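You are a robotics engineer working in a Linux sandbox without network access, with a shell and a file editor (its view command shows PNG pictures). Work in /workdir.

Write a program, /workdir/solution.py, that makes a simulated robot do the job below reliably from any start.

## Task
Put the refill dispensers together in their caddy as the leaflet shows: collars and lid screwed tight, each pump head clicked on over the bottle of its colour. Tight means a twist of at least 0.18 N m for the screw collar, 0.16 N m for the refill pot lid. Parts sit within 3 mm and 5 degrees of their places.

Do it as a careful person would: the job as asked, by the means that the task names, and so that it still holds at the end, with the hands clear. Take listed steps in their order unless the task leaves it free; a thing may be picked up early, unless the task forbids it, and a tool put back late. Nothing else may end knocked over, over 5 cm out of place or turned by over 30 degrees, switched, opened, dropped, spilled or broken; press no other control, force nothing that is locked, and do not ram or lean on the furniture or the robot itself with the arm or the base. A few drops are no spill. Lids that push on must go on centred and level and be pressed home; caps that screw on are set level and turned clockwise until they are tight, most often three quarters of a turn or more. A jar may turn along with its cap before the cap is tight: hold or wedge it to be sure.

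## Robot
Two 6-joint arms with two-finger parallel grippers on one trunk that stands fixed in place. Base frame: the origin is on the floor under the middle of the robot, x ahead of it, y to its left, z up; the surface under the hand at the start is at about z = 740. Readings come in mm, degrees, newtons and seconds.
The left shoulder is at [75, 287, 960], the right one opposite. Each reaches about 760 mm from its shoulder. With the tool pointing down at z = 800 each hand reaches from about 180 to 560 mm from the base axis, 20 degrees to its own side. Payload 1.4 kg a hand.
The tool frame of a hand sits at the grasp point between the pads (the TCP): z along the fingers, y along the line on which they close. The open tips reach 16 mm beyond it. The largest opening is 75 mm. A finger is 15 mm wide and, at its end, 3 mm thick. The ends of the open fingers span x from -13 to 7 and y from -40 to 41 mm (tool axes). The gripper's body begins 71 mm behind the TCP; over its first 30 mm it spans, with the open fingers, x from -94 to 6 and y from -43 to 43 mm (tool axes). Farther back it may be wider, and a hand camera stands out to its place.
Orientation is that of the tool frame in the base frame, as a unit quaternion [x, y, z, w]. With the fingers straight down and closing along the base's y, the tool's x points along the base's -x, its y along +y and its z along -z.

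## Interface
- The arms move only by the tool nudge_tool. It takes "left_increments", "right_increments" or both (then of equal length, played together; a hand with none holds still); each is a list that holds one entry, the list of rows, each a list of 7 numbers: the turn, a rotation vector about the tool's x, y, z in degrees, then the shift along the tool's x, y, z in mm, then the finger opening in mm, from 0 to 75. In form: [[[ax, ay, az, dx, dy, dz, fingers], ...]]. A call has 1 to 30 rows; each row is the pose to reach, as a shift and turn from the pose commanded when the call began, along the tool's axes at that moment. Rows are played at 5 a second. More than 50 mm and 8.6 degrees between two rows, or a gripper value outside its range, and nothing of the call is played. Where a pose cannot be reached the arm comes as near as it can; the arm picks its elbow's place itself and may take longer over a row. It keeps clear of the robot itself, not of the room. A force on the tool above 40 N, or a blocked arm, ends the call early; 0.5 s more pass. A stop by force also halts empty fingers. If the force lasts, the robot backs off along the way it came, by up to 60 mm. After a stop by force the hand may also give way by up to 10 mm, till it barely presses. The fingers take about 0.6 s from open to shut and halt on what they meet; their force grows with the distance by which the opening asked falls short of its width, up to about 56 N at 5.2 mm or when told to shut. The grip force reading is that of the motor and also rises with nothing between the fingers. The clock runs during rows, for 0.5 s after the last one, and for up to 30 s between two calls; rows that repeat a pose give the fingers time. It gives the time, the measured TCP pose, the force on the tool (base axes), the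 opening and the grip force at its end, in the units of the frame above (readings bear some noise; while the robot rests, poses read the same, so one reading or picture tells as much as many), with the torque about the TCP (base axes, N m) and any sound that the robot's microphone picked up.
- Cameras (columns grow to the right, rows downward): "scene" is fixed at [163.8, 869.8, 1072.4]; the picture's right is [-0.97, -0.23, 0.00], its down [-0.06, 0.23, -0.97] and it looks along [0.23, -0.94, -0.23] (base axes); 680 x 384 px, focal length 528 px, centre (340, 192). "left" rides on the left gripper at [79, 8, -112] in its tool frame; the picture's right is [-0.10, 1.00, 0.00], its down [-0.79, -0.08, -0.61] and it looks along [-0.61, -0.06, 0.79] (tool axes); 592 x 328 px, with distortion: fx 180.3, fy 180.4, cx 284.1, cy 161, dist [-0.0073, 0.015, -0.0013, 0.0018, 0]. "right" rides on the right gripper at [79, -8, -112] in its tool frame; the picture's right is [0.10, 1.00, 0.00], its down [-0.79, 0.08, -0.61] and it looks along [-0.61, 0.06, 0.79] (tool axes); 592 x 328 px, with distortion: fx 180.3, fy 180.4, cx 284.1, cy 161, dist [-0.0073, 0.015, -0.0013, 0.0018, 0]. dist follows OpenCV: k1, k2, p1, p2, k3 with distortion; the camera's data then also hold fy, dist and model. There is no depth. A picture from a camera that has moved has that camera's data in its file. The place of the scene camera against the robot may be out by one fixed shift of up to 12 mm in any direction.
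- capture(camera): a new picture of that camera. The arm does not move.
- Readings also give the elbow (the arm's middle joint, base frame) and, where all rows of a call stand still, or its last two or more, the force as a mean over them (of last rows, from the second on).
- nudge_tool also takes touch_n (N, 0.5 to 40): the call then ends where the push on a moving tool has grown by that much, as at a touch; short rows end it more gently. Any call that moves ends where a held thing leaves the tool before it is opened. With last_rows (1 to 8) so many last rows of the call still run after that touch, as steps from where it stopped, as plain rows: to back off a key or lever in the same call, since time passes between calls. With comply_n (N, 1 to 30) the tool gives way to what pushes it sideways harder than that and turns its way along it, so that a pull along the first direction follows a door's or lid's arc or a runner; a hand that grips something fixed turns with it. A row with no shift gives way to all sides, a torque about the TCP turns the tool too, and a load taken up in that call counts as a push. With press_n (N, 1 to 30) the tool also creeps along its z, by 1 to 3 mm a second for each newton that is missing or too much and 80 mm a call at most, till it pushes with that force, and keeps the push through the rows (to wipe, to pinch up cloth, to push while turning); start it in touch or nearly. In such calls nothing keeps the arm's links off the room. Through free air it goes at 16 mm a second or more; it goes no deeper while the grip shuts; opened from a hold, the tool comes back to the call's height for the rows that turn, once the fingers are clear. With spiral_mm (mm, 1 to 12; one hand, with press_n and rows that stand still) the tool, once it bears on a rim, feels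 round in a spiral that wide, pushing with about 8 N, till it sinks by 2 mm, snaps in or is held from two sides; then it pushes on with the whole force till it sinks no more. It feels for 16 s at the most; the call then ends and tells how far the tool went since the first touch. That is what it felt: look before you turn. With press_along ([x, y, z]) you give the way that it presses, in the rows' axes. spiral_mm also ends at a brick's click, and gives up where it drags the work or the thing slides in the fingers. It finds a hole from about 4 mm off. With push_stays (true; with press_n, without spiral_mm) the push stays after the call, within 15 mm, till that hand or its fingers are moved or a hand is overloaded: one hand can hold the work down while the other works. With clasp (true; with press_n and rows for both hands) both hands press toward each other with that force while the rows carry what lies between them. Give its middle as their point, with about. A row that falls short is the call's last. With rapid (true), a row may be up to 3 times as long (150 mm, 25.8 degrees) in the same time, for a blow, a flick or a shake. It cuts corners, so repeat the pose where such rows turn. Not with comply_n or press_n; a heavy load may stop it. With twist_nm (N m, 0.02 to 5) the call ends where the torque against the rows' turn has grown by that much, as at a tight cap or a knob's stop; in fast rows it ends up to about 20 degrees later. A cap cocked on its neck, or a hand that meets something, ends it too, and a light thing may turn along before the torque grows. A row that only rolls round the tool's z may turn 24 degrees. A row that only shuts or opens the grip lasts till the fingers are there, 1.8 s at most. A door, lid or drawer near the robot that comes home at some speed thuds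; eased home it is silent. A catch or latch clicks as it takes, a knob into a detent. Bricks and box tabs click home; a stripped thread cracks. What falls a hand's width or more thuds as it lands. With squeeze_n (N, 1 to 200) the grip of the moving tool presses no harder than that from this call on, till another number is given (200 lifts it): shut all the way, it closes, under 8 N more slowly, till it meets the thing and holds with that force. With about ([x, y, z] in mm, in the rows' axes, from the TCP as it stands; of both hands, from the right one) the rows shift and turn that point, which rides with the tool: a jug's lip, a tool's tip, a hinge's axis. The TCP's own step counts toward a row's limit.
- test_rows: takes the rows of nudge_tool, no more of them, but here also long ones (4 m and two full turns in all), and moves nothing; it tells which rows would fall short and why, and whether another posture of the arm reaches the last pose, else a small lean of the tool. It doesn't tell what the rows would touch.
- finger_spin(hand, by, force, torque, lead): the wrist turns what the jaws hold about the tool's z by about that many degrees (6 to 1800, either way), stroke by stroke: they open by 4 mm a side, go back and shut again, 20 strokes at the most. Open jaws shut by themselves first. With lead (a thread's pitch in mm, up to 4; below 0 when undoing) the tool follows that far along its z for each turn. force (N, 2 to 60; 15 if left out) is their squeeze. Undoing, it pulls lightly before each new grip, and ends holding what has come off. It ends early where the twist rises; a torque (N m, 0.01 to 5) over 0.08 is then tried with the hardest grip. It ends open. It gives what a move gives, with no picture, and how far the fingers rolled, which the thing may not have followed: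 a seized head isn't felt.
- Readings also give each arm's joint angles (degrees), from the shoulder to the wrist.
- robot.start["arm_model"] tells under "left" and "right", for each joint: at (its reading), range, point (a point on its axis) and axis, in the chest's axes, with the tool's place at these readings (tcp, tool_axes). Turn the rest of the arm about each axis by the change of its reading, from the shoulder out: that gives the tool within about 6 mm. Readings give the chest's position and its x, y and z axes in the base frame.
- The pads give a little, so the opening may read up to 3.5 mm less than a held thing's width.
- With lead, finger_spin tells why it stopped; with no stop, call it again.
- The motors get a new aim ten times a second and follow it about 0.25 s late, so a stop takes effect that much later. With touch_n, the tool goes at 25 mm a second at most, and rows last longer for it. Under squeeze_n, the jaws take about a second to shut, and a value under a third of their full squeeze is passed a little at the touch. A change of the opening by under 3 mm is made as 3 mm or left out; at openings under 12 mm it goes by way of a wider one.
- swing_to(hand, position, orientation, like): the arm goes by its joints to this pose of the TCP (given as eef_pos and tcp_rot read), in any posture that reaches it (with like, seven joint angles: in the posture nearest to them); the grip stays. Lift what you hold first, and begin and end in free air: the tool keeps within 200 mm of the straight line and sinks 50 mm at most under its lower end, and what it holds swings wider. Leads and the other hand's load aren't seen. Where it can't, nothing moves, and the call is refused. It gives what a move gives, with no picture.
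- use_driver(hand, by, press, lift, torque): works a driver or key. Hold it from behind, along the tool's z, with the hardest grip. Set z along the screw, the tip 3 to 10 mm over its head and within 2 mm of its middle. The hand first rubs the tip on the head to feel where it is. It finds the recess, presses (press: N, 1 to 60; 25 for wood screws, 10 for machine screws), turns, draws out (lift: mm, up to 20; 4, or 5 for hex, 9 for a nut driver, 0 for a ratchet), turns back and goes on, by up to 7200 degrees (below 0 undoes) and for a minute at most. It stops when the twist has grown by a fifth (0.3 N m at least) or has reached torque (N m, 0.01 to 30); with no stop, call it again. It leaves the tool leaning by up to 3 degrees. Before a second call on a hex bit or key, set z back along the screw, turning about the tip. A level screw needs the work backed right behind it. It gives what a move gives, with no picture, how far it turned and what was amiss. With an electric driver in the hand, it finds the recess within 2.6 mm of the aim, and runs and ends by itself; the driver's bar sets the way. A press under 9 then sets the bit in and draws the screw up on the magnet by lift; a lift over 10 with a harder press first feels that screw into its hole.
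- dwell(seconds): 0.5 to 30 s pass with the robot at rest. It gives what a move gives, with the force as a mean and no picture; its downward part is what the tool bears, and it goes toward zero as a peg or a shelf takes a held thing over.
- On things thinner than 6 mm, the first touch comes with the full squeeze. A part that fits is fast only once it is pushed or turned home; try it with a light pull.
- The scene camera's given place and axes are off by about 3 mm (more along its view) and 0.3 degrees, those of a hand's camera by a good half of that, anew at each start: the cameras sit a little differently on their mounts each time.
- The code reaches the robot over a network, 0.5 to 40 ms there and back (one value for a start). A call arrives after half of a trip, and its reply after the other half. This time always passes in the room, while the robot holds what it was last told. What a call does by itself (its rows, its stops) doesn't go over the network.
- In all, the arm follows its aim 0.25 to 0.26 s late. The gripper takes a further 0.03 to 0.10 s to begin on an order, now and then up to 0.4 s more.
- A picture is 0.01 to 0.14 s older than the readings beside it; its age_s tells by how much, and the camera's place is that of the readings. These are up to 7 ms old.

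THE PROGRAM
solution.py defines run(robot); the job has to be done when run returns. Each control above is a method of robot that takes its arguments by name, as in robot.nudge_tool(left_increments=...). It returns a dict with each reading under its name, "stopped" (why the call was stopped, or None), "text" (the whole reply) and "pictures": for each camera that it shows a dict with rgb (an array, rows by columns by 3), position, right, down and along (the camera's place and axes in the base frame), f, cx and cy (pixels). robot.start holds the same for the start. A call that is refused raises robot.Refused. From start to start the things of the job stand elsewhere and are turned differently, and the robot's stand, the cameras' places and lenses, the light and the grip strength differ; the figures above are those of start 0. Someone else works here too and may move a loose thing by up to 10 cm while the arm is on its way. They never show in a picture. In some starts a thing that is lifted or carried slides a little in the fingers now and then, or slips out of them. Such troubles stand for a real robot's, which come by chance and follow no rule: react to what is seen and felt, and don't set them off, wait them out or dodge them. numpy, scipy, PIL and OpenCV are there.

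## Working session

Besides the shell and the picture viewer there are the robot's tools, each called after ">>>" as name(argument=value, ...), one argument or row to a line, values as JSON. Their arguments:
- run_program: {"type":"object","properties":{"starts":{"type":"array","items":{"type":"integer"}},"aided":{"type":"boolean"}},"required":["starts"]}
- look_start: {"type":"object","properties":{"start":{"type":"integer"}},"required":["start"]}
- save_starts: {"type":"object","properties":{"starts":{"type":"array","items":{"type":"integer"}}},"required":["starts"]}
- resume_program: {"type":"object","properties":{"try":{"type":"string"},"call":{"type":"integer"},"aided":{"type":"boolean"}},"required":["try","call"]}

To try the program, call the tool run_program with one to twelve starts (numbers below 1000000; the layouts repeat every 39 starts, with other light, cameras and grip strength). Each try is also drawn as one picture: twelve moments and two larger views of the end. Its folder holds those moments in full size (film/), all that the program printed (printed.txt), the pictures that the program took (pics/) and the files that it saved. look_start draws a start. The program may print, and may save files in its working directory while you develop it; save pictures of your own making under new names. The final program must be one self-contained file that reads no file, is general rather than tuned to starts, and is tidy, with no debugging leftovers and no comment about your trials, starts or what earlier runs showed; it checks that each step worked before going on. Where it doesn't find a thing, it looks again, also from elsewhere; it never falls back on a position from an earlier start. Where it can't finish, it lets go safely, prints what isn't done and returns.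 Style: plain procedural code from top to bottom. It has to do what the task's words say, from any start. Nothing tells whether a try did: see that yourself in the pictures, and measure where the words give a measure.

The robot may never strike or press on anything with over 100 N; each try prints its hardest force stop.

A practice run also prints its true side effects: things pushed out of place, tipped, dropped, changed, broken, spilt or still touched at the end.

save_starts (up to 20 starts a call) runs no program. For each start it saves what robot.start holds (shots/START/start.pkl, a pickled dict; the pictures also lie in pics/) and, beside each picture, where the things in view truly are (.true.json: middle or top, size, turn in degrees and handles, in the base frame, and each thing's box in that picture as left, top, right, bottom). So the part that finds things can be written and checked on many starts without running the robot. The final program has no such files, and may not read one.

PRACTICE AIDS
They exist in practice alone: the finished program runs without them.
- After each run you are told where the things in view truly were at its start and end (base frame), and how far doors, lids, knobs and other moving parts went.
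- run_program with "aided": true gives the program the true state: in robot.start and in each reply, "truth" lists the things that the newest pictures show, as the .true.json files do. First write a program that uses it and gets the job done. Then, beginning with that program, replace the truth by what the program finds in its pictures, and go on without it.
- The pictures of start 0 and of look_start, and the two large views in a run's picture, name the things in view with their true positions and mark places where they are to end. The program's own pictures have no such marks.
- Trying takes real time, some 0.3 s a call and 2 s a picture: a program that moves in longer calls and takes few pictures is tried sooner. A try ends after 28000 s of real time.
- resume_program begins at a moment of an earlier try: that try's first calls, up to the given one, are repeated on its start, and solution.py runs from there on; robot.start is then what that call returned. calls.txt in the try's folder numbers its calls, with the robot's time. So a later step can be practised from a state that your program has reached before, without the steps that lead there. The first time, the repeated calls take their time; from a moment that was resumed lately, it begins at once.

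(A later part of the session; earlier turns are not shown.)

View /workdir/tmp/a.png

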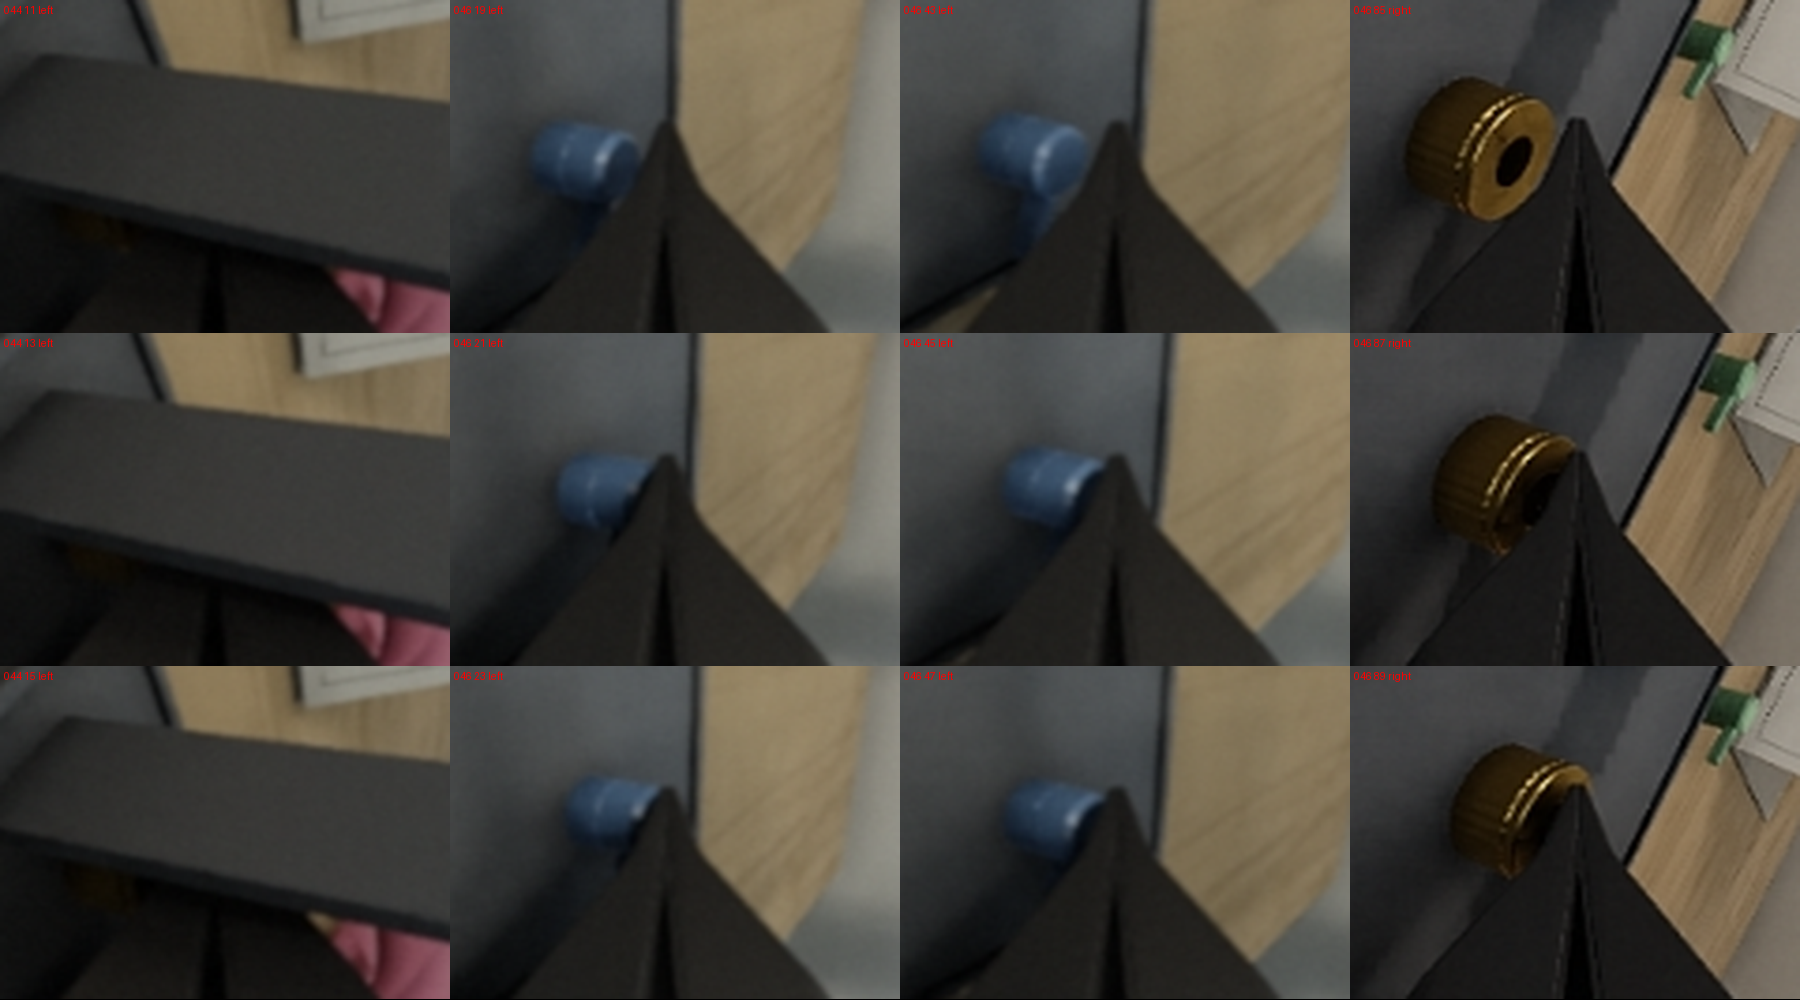

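```bash
cd /workdir; wc -l src/*.py; cat src/60_clear.py src/65_grips.py
```

```text
   191 src/10_geometry.py
   170 src/20_shapes.py
   179 src/30_vision.py
    31 src/35_colours.py
   179 src/40_motion.py
   137 src/50_calibration.py
   237 src/55_finding.py
   136 src/60_clear.py
   197 src/62_looking.py
   193 src/65_grips.py
   236 src/70_handling.py
    95 src/75_screwing.py
   250 src/80_job.py
  2231 total
# ---------------------------------------------------------------- keeping clear

@functools.lru_cache(None)
def gripper_balls(opening):
    """Balls that make up the hand, as rows of centre and radius in the tool frame."""
    balls = []
    for z in (16, 10, 3, -4, -12, -20, -29, -38, -48, -56, -62, -70):
        front = np.interp(-z, (-16, 20, 48, 62), (-6, -42, -74, -94))
        thick = np.interp(-z, (-16, 20, 48, 62), (3, 11, 22, 26))
        thin = np.interp(-z, (20, 48), (3, thick))
        for share in np.linspace(0, 1, int((7 - front) / 12) + 2):
            for outward in (0, thick + share * (thin - thick)):
                balls += [(7 + share * (front - 7), side * (opening / 2 + outward), z, 0) for side in (-1, 1)]
    balls += [(x, y, -86, 16) for x in (-79, -56, -32, -9) for y in (-28, -9, 9, 28)]
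    balls += [(-44, 0, -120, 32), (-44, 0, -166, 45), (87, 0, -123, 25)] + [(x, 0, -127, 8) for x in (5, 25, 45)]
    return np.array(balls)


@functools.lru_cache(None)
def thing_balls(kind):
    """Points on a thing's skin, in the form of gripper_balls."""
    points = []
    for is_round, low, high in SOLIDS[kind]:
        for z in np.linspace(low[2], high[2], int((high[2] - low[2]) / 12) + 2):
            if is_round:
                points += [high[0] * heading(angle) + z * UP for angle in range(0, 360, 45)]
            else:
                xs, ys = (np.linspace(low[i], high[i], int((high[i] - low[i]) / 14) + 2) for i in (0, 1))
                points += [(x, y, z) for x in xs for y in ys[[0, -1]]] + [(x, y, z) for x in xs[[0, -1]] for y in ys]
    return np.c_[points, np.zeros(len(points))]


def placed(T, balls):
    return np.c_[apply(T, balls[:, :3]), balls[:, 3]]


def gap_to(thing, balls):
    """The least distance between balls and a thing."""
    local = (balls[:, :3] - thing.T[:3, 3]) @ thing.T[:3, :3]
    nearest = np.inf
    for is_round, low, high in SOLIDS[thing.kind]:
        out = np.abs(local - (low + high) / 2) - (high - low) / 2
        if is_round:
            out = np.c_[np.hypot(local[:, 0], local[:, 1]) - high[0], out[:, 2]]
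        distance = np.linalg.norm(np.maximum(out, 0), axis=1) + np.minimum(out.max(1), 0)
        nearest = min(nearest, (distance - balls[:, 3]).min())
    return nearest


def clearance(balls, skip=()):
    """The least distance between balls and the things that stand about, up to 40."""
    nearest = 40.0
    low, high = (balls[:, :3] - balls[:, 3:]).min(0) - nearest, (balls[:, :3] + balls[:, 3:]).max(0) + nearest
    for thing in things_of("shelf", "leaflet", "wall", "cloth", "rack", *RESTS):
        if thing.held is None and thing not in skip:
            middle, half = extent(thing.kind)
            middle, half = apply(thing.T, middle), np.abs(thing.T[:3, :3]) @ half
            if (middle + half > low).all() and (middle - half < high).all():
                nearest = min(nearest, gap_to(thing, balls))
    return nearest


def headroom(balls):
    """How far the lowest ball is over the table or a board."""
    return (balls[:, 2] - balls[:, 3] - ground_at(balls[:, :3], 5)).min()


def hand_balls(hand):
    """The hand with what it holds."""
    balls, load = gripper_balls(round(width(hand))), S.holding[hand]
    return balls if load is None else np.vstack([balls, placed(load.held, thing_balls(load.kind))])


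def arm_balls(hand, q):
    """Balls that make up the elbow, the forearm and the wrist's motors, in the base frame."""
    _, points, axes = arm_chain(hand, q + S.zero[hand])
    middles = [points[2], (points[2] + points[3]) / 2, points[3], points[4] + 55 * SIDE[hand] * axes[4]]
    return placed(S.stand[hand], np.c_[middles, [55, 45, 45, 42]])


def drawn_in(hand, T):
    """The pose, brought toward the shoulder as far as the arm's reach asks for; or None."""
    inward = unit((shoulder(hand) - T[:3, 3]) * [1, 1, 0])
    for distance in range(0, 160, 10):
        nearer = pose(T[:3, 3] + distance * inward, T[:3, :3])
        if joint_room(joints_at(hand, nearer)) > 3:
            return nearer
    return None


def travel(hand, goal, opening=None):
    """Takes the hand up, across and down to the goal, no higher than it must go to clear everything."""
    if S.working not in (None, hand):
        travel(S.working, parking_pose(S.working))
    S.working = hand
    S.visited.append(goal)
    start, balls = aim(hand), hand_balls(hand)
    if opening is not None:
        balls = np.vstack([balls, gripper_balls(round(opening))])
    enough = min(4, *(clearance(placed(T, balls)) - 1 for T in (start, goal)))
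    is_plumb = np.abs(difference(goal, start)[[0, 1, 3, 4, 5]]).max() < 8
    ways = [(0, [S.aim[hand]], way) for way in [straight(hand, start, goal, 20)] if way and is_plumb]
    for height in () if ways else np.arange(min(start[2, 3], goal[2, 3]), 1100, 20):
        a, b = (drawn_in(hand, raised(T, height - T[2, 3])) if height > T[2, 3] else T for T in (start, goal))
        up, down = (None, None) if a is None or b is None else (straight(hand, start, a, 25), straight(hand, b, goal, 20))
        if up and down:
            qa, qb = up[-1], joints_at(hand, b)
            across = np.vstack([part for q in np.linspace(qa, qb, 4 + int(np.abs(qb - qa).max() / 2.5))
                                for part in (placed(tool_at(hand, q), balls), arm_balls(hand, q) - [0, 0, 0, 12])])
            ends = clearance(np.vstack([placed(tool_at(hand, q), balls) for q in up + down]))
            lack = max(17 - min(clearance(across), headroom(across)), 0) + 3 * max(enough - ends, 0)
            ways.append((lack, up, sweep(hand, qa, qb) + down))
            if lack == 0:
                break
    lack, up, onward = min(ways, key=lambda way: way[0], default=(np.inf, None, None))
    if lack > 0:
        note("  travel lacks", round(lack, 1))
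    if lack > 25:
        raise Mishap("there is no free way")
    play(hand, up + onward + onward[-1:], opening, len(up) - 1)
    check_way(hand)


def stance_cost(hand, T, opening, rise, skip=(), wanted=12.0):
    """How bad it is to come down from a height to pose T and work there; infinite where it cannot be done."""
    q = joints_at(hand, T)
    room = joint_room(q)
    if room < 4 or (room := min(room, joint_room(joints_at(hand, raised(T, rise))))) < 4:
        return np.inf
    balls = placed(T, gripper_balls(round(opening)))
    column = np.vstack([balls + [0, 0, z, 0] for z in np.linspace(0, rise, int(np.ceil(rise / 15)) + 1)])
    gap = min(clearance(np.vstack([column, arm_balls(hand, q)]), skip), headroom(balls[balls[:, 3] > 0]))
    if gap < wanted / 4:
        return np.inf
    failures = sum(np.linalg.norm((T - failed)[:2, 3]) < 12 and np.abs(T - failed)[:3, :3].max() < 0.2 for failed in S.failed)
    return (max(22 - room, 0) / 12) ** 2 + (3 * max(1 - gap / wanted, 0)) ** 2 + (q[5] / 100) ** 2 + 3 * failures
# ---------------------------------------------------------------- choosing grips

# Width, height of the pads' middle over the foot, and how far that point lies beyond the TCP.
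GRIP = {"bottle": (40, 60, 0), "pot": (40, 35, 7), "lid": (43.4, 11, 8), "collar": (30, 11.5, 8),
        "head": (18, 11.5, 8), "insert": (12, 97, 8), "caddy": (21, 23, 6)}
# From what height a thing is taken, and from what height it is put.
RISE = {"bottle": (60, 45), "pot": (50, 45), "lid": (45, 30), "collar": (45, 50), "head": (45, 30),
        "insert": (95, 100), "caddy": (45, 20)}
# After what turn about its axis a thing looks the same, as far as grips go.
PERIOD = {"bottle": 90, "pot": 90, "lid": 15, "collar": 15, "insert": 15, "head": 360, "caddy": 360}
ENDWISE = (0, 13.5, 166.5, 180, 193.5, 346.5)  # grips on a head from its back to the tip of its nozzle


def grips(kind, rolls):
    """The grips on a kind of thing, as the hand's yaw, pitch and roll in the thing's frame."""
    yaws = {"caddy": (90, 270), "head": (65, 90, 115, 262, 270, 278) + ENDWISE}.get(kind, range(0, 360, PERIOD[kind]))
    low, high = {"caddy": (7.5, 45), "insert": (-45, 60)}.get(kind, (-180, 180))
    return itertools.product(yaws, np.arange(low, high, 7.5), rolls)


def is_endwise(kind, yaw):
    return kind == "head" and yaw in ENDWISE


def grip_width(kind, yaw):
    return 35 if is_endwise(kind, yaw) else GRIP[kind][0]


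@functools.lru_cache(None)
def grip_pose(kind, yaw, pitch, roll=0):
    """The tool's pose in the frame of a thing that it grips."""
    _, height, beyond = GRIP[kind]
    R = tool_axes(yaw, pitch, roll)
    if is_endwise(kind, yaw):
        return pose([0, -8.5, 11 if 40 < pitch < 75 else 13.5] - R @ [0, 0, 7 if abs(pitch) < 40 else 11], R)
    return pose(height * UP - beyond * R[:, 2], R)


def sinking(T, size, opening):
    """By how much a pose has to be raised for the fingers to stay off the ground between two openings."""
    balls = np.vstack([gripper_balls(round(gap)) for gap in (size, (size + opening) / 2, opening)])
    return max(2.2 - headroom(placed(T, balls[balls[:, 3] == 0])), 0)


def stack_at(T):
    """The things that stand on the upright axis through pose T."""
    return [thing for thing in things_of(*RESTS) if np.linalg.norm((thing.T - T)[:2, 3]) < 8]


def stances(thing, places, putting, seated=False, rolls=(0,), ignored=()):
    """For each hand and grip, the cheapest of the places (cost, pose) at which it can take or put the thing."""
    kind, best = thing.kind, {}
    for extra, T in sorted(places, key=lambda place: place[0]):
        skip = [thing, *ignored] + (stack_at(T) if seated else []) + (things_of("rack") if kind == "insert" and T[2, 2] > 0.9 else [])
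        for grip in grips(kind, rolls):
            yaw, pitch, roll = grip
            P, size, endwise = T @ grip_pose(kind, *grip), grip_width(kind, yaw), is_endwise(kind, yaw)
            if P[2, 2] > -0.55 or abs(P[2, 1]) > 0.1 + abs(roll) / 57 or seated and endwise:
                continue
            base = extra + ((180 - tilt_of(P)) / 28) ** 2 + (roll / 12) ** 2
            base += 1.5 * np.cos(np.radians(yaw)) ** 2 * seated
            base += endwise * (2 + (yaw % 180 > 0) + 8 * (P[2, 0] < -0.45 and not putting))
            base += (kind == "head") * seated * (max(abs(pitch) - 15, 0) / 5) ** 2
            hands = [hand for hand in SIDE if base < best.get((hand, grip), (np.inf,))[0] and joint_room(joints_at(hand, P)) > 3]
            opening, allowed = size + (10 if putting else 17), 9 if putting or endwise and T[2, 2] < 0.9 else 5.5
            sink = sinking(P, size, opening) if hands and P[2, 3] < TABLE + 45 else 0
            for hand in hands if sink < (allowed if putting or abs(T[2, 2]) < 0.9 else 10.5) else ():
                known = best.get((hand, grip), (np.inf,))[0]
                cost = base + (2.4 * sink / allowed) ** 2 + stance_cost(hand, raised(P, sink), opening, RISE[kind][putting], skip)
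                if cost < known and not putting and kind != "insert":
                    eye = (P @ MOUNT[hand])[:3, 3]
                    cost += sum(1.5 * hidden_share(eye + UP * z, apply(T, middle_of(kind)), things_of("rack")) for z in (0, 12, 45))
                if cost < known:
                    best[hand, grip] = cost, T
    return best


def in_the_way(thing):
    """The loose part that most hinders the grip that would else be best for a thing, or None."""
    loose = [other for other in loose_parts() if other is not thing and other.T is not None]
    takes = stances(thing, [(0, thing.T)], False, ignored=loose)
    if not takes:
        return None
    grip = min(takes, key=lambda take: takes[take][0])[1]
    balls = placed(thing.T @ grip_pose(thing.kind, *grip), gripper_balls(round(grip_width(thing.kind, grip[0]) + 17)))
    return min((other for other in loose if gap_to(other, balls) < 12), key=lambda other: gap_to(other, balls), default=None)


def endings(kind, puts, slack=(0,), known=()):
    """For each way to hold a thing, the cheapest of these puts and those known; it may be let go askew by the slack."""
    ends = dict(known)
    for ((hand, put), (cost, T)), askew in itertools.product(puts.items(), slack):
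        key, end = (hand, put[0] % PERIOD[kind], wrap(put[1] + askew), put[2]), (cost + (askew / 7) ** 2, put, T)
        ends[key] = min(ends.get(key, end), end, key=lambda option: option[0])
    return ends


def link(kind, takes, ends):
    """The cheapest way to take and put with one grip."""
    plan = SimpleNamespace(cost=np.inf)
    for (hand, take), (cost, _) in takes.items():
        more, put, T = ends.get((hand, take[0] % PERIOD[kind], *take[1:]), (np.inf, None, None))
        if cost + more < plan.cost:
            plan = SimpleNamespace(cost=cost + more, hand=hand, take=take, put=put, goal=T,
                                   turn=grip_pose(kind, *put) @ inverse(grip_pose(kind, *take)))
    return plan


def room_map(skip):
    """For each cell of the table, how far it is to the nearest thing or edge."""
    free = S.table.astype(np.uint8)
    for thing in things_of("tray", "board", "leaflet", "wall", "rack", *RESTS):
        for points in hulls(thing.kind) if thing is not skip else ():
            cells = cv2.convexHull(np.round((apply(thing.T, points)[:, 1::-1] - [YS[0], XS[0]]) / CELL).astype(np.int32))
            cv2.drawContours(free, [cells], 0, 0, 1 if thing.kind in ("tray", "board") else -1)
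    return CELL * cv2.distanceTransform(free, cv2.DIST_L2, 5)


def room_for(kind, R, spots, room):
    """How much room a thing, turned by R, has on each of the spots."""
    points = spots[:, None] + ((thing_balls(kind)[:, :3] - middle_of(kind)) @ R.T)[:, :2]
    return sample(room, (points[..., ::-1] - [YS[0], XS[0]]) / CELL).min(1)


def free_places(thing, R, room, count):
    """Places (cost, pose) in easy reach where the thing, turned by R, has room to rest."""
    spots = np.array(list(itertools.product(range(270, 520, 15), range(-480, 481, 15))), float)
    gaps = room_for(thing.kind, R, spots, room)
    costs = (np.maximum(45 - gaps, 0) / 16) ** 2 + np.where(gaps > 9, 0, np.inf)
    costs += (np.linalg.norm(spots - centre(thing)[:2], axis=1) / 300) ** 2
    costs += np.min([((np.linalg.norm(spots - shoulder(hand)[:2], axis=1) - 350) / 70) ** 2 for hand in SIDE], 0)
    places = []
    while len(places) < count and costs.min() < np.inf:
        spot = spots[costs.argmin()]
        places.append((costs.min(), resting(thing.kind, R, spot)))
        costs[np.linalg.norm(spots - spot, axis=1) < 70] = np.inf
    return places


def plan_relay(thing, takes, ends):
    """The best move to another place on the table, counting the moves that take the thing on from there.

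    A small thing that stands far out may be taken with the fingers leaning sideways.
    """
    kind, room, best, rolls = thing.kind, room_map(thing), SimpleNamespace(cost=np.inf), (0,)
    if kind in ("lid", "collar", "head") and abs(thing.T[2, 2]) > 0.9 and all(cost > 6 for cost, _ in takes.values()):
        rolls = (0, -8, 8, -16, 16)
        takes = stances(thing, [(0, thing.T)], False, rolls=rolls)
    for rest in sorted(RESTS[kind], key=lambda R: -R[2, 2]):
        if takes and rest[2, 2] > thing.T[2, 2] - 0.2:
            yaws = range(0, PERIOD[kind] if abs(rest[2, 2]) > 0.9 else 360, 30)
            places = [(cost + 2 + link(kind, stances(thing, [(0, T)], False), ends).cost, T)
                      for yaw in yaws for cost, T in free_places(thing, rot_z(yaw) @ rest, room, 3)]
            puts = stances(thing, [place for place in places if place[0] < best.cost], True, rolls=rolls)
            slack = (0,) if kind == "caddy" else (0, -7.5, 7.5, -15, 15)
            best = min(best, link(kind, takes, endings(kind, puts, slack)), key=lambda plan: plan.cost)
            ends = endings(kind, puts, slack, ends)
    return best


def plan_drag(thing):
    """The best hand, first pose and pull for shut fingertips that lean onto a thing's far edge from the robot's side."""
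    best, points = (np.inf, None, None, None), placed(thing.T, thing_balls(thing.kind))
    for hand, aside, length in itertools.product(SIDE, (0, -15, 15, -30, 30, -45, 45), (25, 50, 75)):
        outward = (centre(thing) - shoulder(hand))[:2]
        course = bearing(outward) + aside
        pull = -length * heading(course)
        way = np.vstack([points + np.r_[share * pull, 0] for share in (0.5, 1)])
        base = (aside / 30) ** 2 + ((np.clip(np.linalg.norm(outward) - 420, 25, 75) - length) / 25) ** 2
        base += (max(8 - clearance(way, [thing]), 0) / 4) ** 2 + length * (ground_at(way[:, :3], 3).max() > ground_at(centre(thing)))
        for spin, lean, short in itertools.product((-90, 90), (45, 52, 58), (0, 7, 14)) if base < best[0] else ():
            R = tool_axes(course, lean) @ rot_z(spin)
            beyond = ((points[:, :3] - centre(thing)) @ heading(course)).max() + 5 - short
            T = pose(np.r_[centre(thing)[:2], points[:, 2].max() + 3] + beyond * heading(course) - 16 * R[:, 2], R)
            cost = base + (lean / 40) ** 2 + (short / 5) ** 2
            cost += sum(stance_cost(hand, pose(share * pull) @ T, 0, rise, [thing], 8) for share, rise in ((0, 6), (0.5, 6), (1, 35)))
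            best = min(best, (cost, hand, T, pull), key=lambda option: option[0])
    return best


def caddy_places():
    """Places (cost, pose) for the caddy at which both hands can work on it."""
    room, places = room_map(S.caddy), []
    spots = np.array(list(itertools.product(range(300, 481, 15), range(-150, 166, 15))), float)
    for yaw in range(0, 181, 10):
        pockets = spots[:, None] + np.outer(POCKETS, heading(yaw)[:2])
        left, right = (np.linalg.norm(pockets - shoulder(hand)[:2], axis=2) for hand in SIDE)
        costs = (np.maximum(np.c_[right[:, :3] - 400, left[:, :3] - 460, left[:, 3] - 420], 0) ** 2).sum(1) / 40 ** 2
        costs += (np.maximum(320 - pockets[..., 0], 0) ** 2).sum(1) / 25 ** 2 + 2 * np.cos(np.radians(yaw)) ** 2
        gaps = room_for("caddy", rot_z(yaw), spots, room)
        costs += (np.maximum(35 - gaps, 0) / 14) ** 2
        places += [(cost, pose([*spot, TABLE], rot_z(yaw))) for cost, spot, gap in zip(costs, spots, gaps) if gap > 11]
    return sorted(places, key=lambda place: place[0])[:10]
```

```bash
cd /workdir; cat src/70_handling.py
```

```text
# ---------------------------------------------------------------- taking and putting

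SQUEEZE = {"bottle": 200, "pot": 200, "lid": 30, "collar": 30, "head": 200, "insert": 25, "caddy": 200}
WEIGHT = {"bottle": 0.8, "pot": 0.5, "lid": 0.1, "collar": 0.1, "head": 0.1, "insert": 0.1, "caddy": 1.5}


def held_pose(hand):
    return tool(hand) @ S.holding[hand].held


def measure_load(thing, views, T, before):
    """The pose of a thing in the fingers of a tool at T; it may have slid down and tipped about their line."""
    others, swell = [other for other in things_of("rack", *RESTS) if other is not thing], SWELL[thing.kind]
    pads = pose(apply(T, [0, 0, GRIP[thing.kind][2]]), rot_z(bearing(T[:, 1]) - 90))
    tips = thing.kind in ("bottle", "pot", "insert")
    firm = fit_edges(thing, before, views, [0.15, 0.4, 0.15, 0.2, 0.2, 0.3], (2, 2), others, swell, pads)
    slid = max((fit_edges(thing, turned(raised(before, -slide), pads[:3, 3], tilt * pads[:3, 1]), views,
                          [0.15, 0.4, 2, 0.2, 2 if tips else 0.5, 0.3], (3, 2, 2), others, swell, pads)
                for slide in (0, 3, 6, 9, 12) for tilt in ((0, -4, 4) if tips else (0,))),
               key=lambda fit: fit.match - 0.006 * np.abs(difference(fit.T, before)[2:]).sum())
    drift = np.abs(difference(firm.T, before)[:3]).max()
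    return slid if slid.match > max(firm.match + 0.1 - 0.15 * (drift > 1), 0.6) and slid.T[2, 3] < before[2, 3] + 1 else firm


def check_load(hand):
    """Measures anew how the held thing lies in the fingers; a thin insert is seen against three backgrounds."""
    thing, start, views = S.holding[hand], aim(hand), []
    for aside in (-9, 9, 0) if thing.kind == "insert" else (0,):
        if views or aside:
            go(hand, start @ pose([0, aside, 0]))
        views.append(look(hand))
    for view in views:
        view.camera = views[-1].camera
    fit = measure_load(thing, views, tool(hand), held_pose(hand))
    note("  load", thing.kind, fit.count, round(fit.match, 2), round(fit.size, 3), difference(fit.T, held_pose(hand)), width(hand))
    thing.T, thing.held = fit.T, inverse(tool(hand)) @ fit.T
    return views[-1]


def shut_on(hand, expected, squeeze):
    """Shuts the fingers; opens them again where they do not hold something of the expected width."""
    opening = S.opening[hand]
    play(hand, [S.q[hand]] * 2, 0, 1, squeeze_n=squeeze)
    if not -5 < width(hand) - expected < 3 + expected / 12:
        found = width(hand)
        set_fingers(hand, opening)
        raise Mishap(f"the fingers shut to {found:.0f} mm instead of {expected:.0f} mm")


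def pick(thing, plan):
    """Comes down on a thing with two looks on the way, grips it and lifts it."""
    hand, kind, views = plan.hand, thing.kind, []
    grip, size = grip_pose(kind, *plan.take), grip_width(kind, plan.take[0])

    def over(height):
        return raised(thing.T @ grip, height + sinking(thing.T @ grip, size, size + 17))

    travel(hand, over(45), size + 17)
    for height, reaches in ((12, (6, 4, 3, 2, 2)), (0, (4, 3, 2, 2))):
        views.append(look(hand))
        if resight(thing, views[-1:], 4, reaches) is False or not in_rack(thing) and resight(thing, views, 2) is False:
            raise Mishap("it is not where it was")
        creep(hand, over(height), 12 if height else 4)
    settle(hand, over(0), 1.0)
    miss = difference(tool(hand), thing.T @ grip)
    if np.linalg.norm(miss[:2]) > 3.5 or miss[2] > 12:
        raise Mishap("the hand does not get down to it")
    if is_endwise(kind, plan.take[0]) and thing.T[2, 2] < 0.9:
        creep(hand, over(-6), 2)
    shut_on(hand, size, 20 if is_endwise(kind, plan.take[0]) else SQUEEZE[kind])
    T = tool(hand)
    thing.T = pose(-T[:3, 1] * (inverse(T) @ thing.T @ grip)[1, 3]) @ thing.T
    if kind in JARS:  # the pads have turned its flat sides their way
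        thing.T = turned(thing.T, centre(thing), UP * difference(T, thing.T @ grip)[5])
        refit(thing, [look(hand)], [3, 3, 0.3, 0.1, 0.1, 0.2], scatter=4.5)
    else:
        refit(thing, [look(hand)], standing(thing, 0.4 if in_rack(thing) else 1.5), scatter=1.5)
    thing.home, thing.held, thing.seat, S.holding[hand] = thing.T, inverse(T) @ thing.T, None, thing
    note("  shut", width(hand), difference(thing.held, inverse(grip)))
    S.load[hand] = lead_for(hand, S.q[hand], UP * WEIGHT[kind], np.zeros(3))
    shift(hand, UP * (92 if in_rack(thing) else 25), pace=12)
    if kind != "insert":
        check_load(hand)


def empty(hand):
    thing = S.holding[hand]
    thing.T = held_pose(hand)
    thing.held, S.holding[hand], S.load[hand] = None, None, np.zeros(6)


def withdraw(hand, height):
    """Lifts the hand straight up, as far as the arm's reach lets it."""
    for rise in range(int(height), 0, -5):
        if straight(hand, aim(hand), raised(tool(hand), rise)):
            go(hand, raised(tool(hand), rise), pace=12)
            return


def let_go(hand, rise=45):
    opening = min(width(hand) + 12, 75)
    empty(hand)
    set_fingers(hand, opening)
    withdraw(hand, rise)


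def bear(hand, T, force, radii=(0, 0), turns=0.0):
    """Pushes the held thing down with a force at its pose T, circling from one radius to the other."""
    held, rows = S.holding[hand].held, []
    shares = np.linspace(0, 1, int(7 * turns))
    offsets = [np.interp(s, (0, 1), radii) * heading(360 * turns * s) for s in shares] + [np.zeros(3)] * 3
    for offset in offsets:
        q = joints_at(hand, moved(T @ inverse(held), np.r_[offset, 0, 0, 0]))
        if joint_room(q) < 0:
            raise Mishap("a pose is out of reach")
        rows.append(q + S.load[hand] + lead_for(hand, q, -UP * force, held[:3, 3]))
    play(hand, filled(hand, rows, 5, 1.2))


def relax(hand):
    """Takes a push off slowly."""
    play(hand, filled(hand, [S.q[hand] + S.load[hand]] * 2, 8, 2))


def hold_at(hand, T, tolerance=0.6):
    """Brings the held thing to pose T; tells whether it has got there."""
    held = S.holding[hand].held
    return settle(hand, T @ inverse(held), tolerance, held[:3, 3]) < 3


def set_down(hand, T, rest):
    """Puts the held thing on the table at pose T, from which it settles into the resting pose."""
    thing = S.holding[hand]
    T = resting(thing.kind, T[:3, :3], apply(rest, middle_of(thing.kind)))
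    travel(hand, raised(T, 22) @ inverse(thing.held))
    check_load(hand)
    T = raised(T, sinking(T @ inverse(thing.held), width(hand), width(hand) + 12))
    creep(hand, raised(T, 1) @ inverse(thing.held))
    bear(hand, T, 1 + WEIGHT[thing.kind])
    let_go(hand, 60)
    thing.T = rest


def drag(thing):
    """Pulls a thing that cannot be gripped where it is toward the robot, with the fingertips on its top."""
    cost, hand, T, pull = plan_drag(thing)
    note(" drag", cost, hand, T, pull)
    if cost == np.inf:
        raise Mishap("no hand can get at it")
    end = pose(pull) @ T
    travel(hand, raised(end, 30), 0)
    creep(hand, raised(end, 6), 12)
    if settle(hand, raised(T, 4), 1.2, tries=4) < 4:
        way = straight(hand, T, end, 8) or [S.q[hand]]
        play(hand, filled(hand, [q + lead_for(hand, q, -2.5 * UP, 16 * UP) for q in way[:1] * 3 + way + way[-1:]], 8, 2))
        thing.T = pose(pull) @ thing.T
        relax(hand)
    go(hand, raised(end, 8), pace=12)
    withdraw(hand, 30)


def move_away(thing, hindered):
    """Stands a thing on a free spot far from the caddy and from the thing that it has hindered."""
    def places():
        room = room_map(thing)
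        for other, distance in ((hindered, 170), (S.caddy, 190)):
            room = room * (np.hypot(XS[:, None] - other.T[0, 3], YS - other.T[1, 3]) > distance)
        return [place for yaw in range(0, 360, 45) for place in free_places(thing, rot_z(yaw) @ thing.T[:3, :3], room, 3)]

    plan = fetch(thing, places, False, False)
    set_down(plan.hand, plan.goal @ plan.turn, plan.goal)


def fetch(thing, goals, seated, may_clear=True):
    """Takes a thing up so that it can be put at one of the goals; where no grip does, it or what hinders is moved first."""
    kind = thing.kind
    for _ in range(6):
        locate_caddy() if thing is S.caddy else locate(thing)
        takes, ends = stances(thing, [(0, thing.T)], False), endings(kind, stances(thing, goals(), True, seated))
        plan = link(kind, takes, ends)
        relay = plan_relay(thing, takes, ends) if plan.cost > 14 else SimpleNamespace(cost=np.inf)
        note(" plan", thing.kind, thing.colour, centre(thing), round(tilt_of(thing.T)), round(bearing(thing.T[:, 0])), len(takes), len(ends),
             [(round(p.cost, 1), p.hand, p.take, p.put, p.goal[:3, 3], round(tilt_of(p.goal))) for p in (plan, relay) if hasattr(p, "hand")])
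        if plan.cost < relay.cost + 6:
            pick(thing, plan)
            return plan
        if relay.cost < np.inf:
            pick(thing, relay)
            set_down(relay.hand, relay.goal @ relay.turn, relay.goal)
        elif may_clear and not takes and (other := in_the_way(thing)) is not None:
            move_away(other, thing)
        elif ends and not in_rack(thing):
            drag(thing)
        else:
            break
    raise Mishap("no grip takes it there")


def put_aside(hand):
    """Puts the held thing on a free spot of the table, or an insert back into the rack."""
    thing = S.holding[hand]
    if thing.kind == "insert" and thing.home[2, 2] > 0.9:
        base = raised(thing.home, -REST["insert"])
        travel(hand, raised(base, HOVER["insert"][0]) @ inverse(thing.held))
        if not (descend(hand, base) and hold_at(hand, raised(base, CATCH["insert"] + 3)) and feel_in(hand, base)):
            raise Mishap("it does not go back into the rack")
        let_go(hand)
        return
    thing.T, room = held_pose(hand), room_map(thing)
    places = [(cost + stance_cost(hand, T @ inverse(thing.held), width(hand) + 12, RISE[thing.kind][1]), T)
              for yaw in range(0, 360, 45) for cost, T in free_places(thing, rot_z(yaw) @ thing.home[:3, :3], room, 3)]
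    cost, T = min(places, key=lambda place: place[0], default=(np.inf, None))
    if cost == np.inf:
        raise Mishap("there is no place to put it")
    set_down(hand, T, T)


def recover():
    """Gets the hands empty and clear after a mishap; tells whether they are."""
    try:
        for hand in sorted(SIDE, key=lambda hand: hand != S.working):
            thing = S.holding[hand]
            if thing is not None and width(hand) < 3:
                empty(hand)
                thing.T = resting(thing.kind, RESTS[thing.kind][0], centre(thing))
            if hand == S.working:
                relax(hand)
                if S.holding[hand] is None and S.opening[hand] == 0:
                    set_fingers(hand, min(width(hand) + 12, 75))
                withdraw(hand, 50 if S.holding[hand] is None else RISE[thing.kind][1])
            if S.holding[hand] is not None:
                put_aside(hand)
    except Mishap as mishap:
        print(f"getting clear: {mishap}")
        return False
    return True
```

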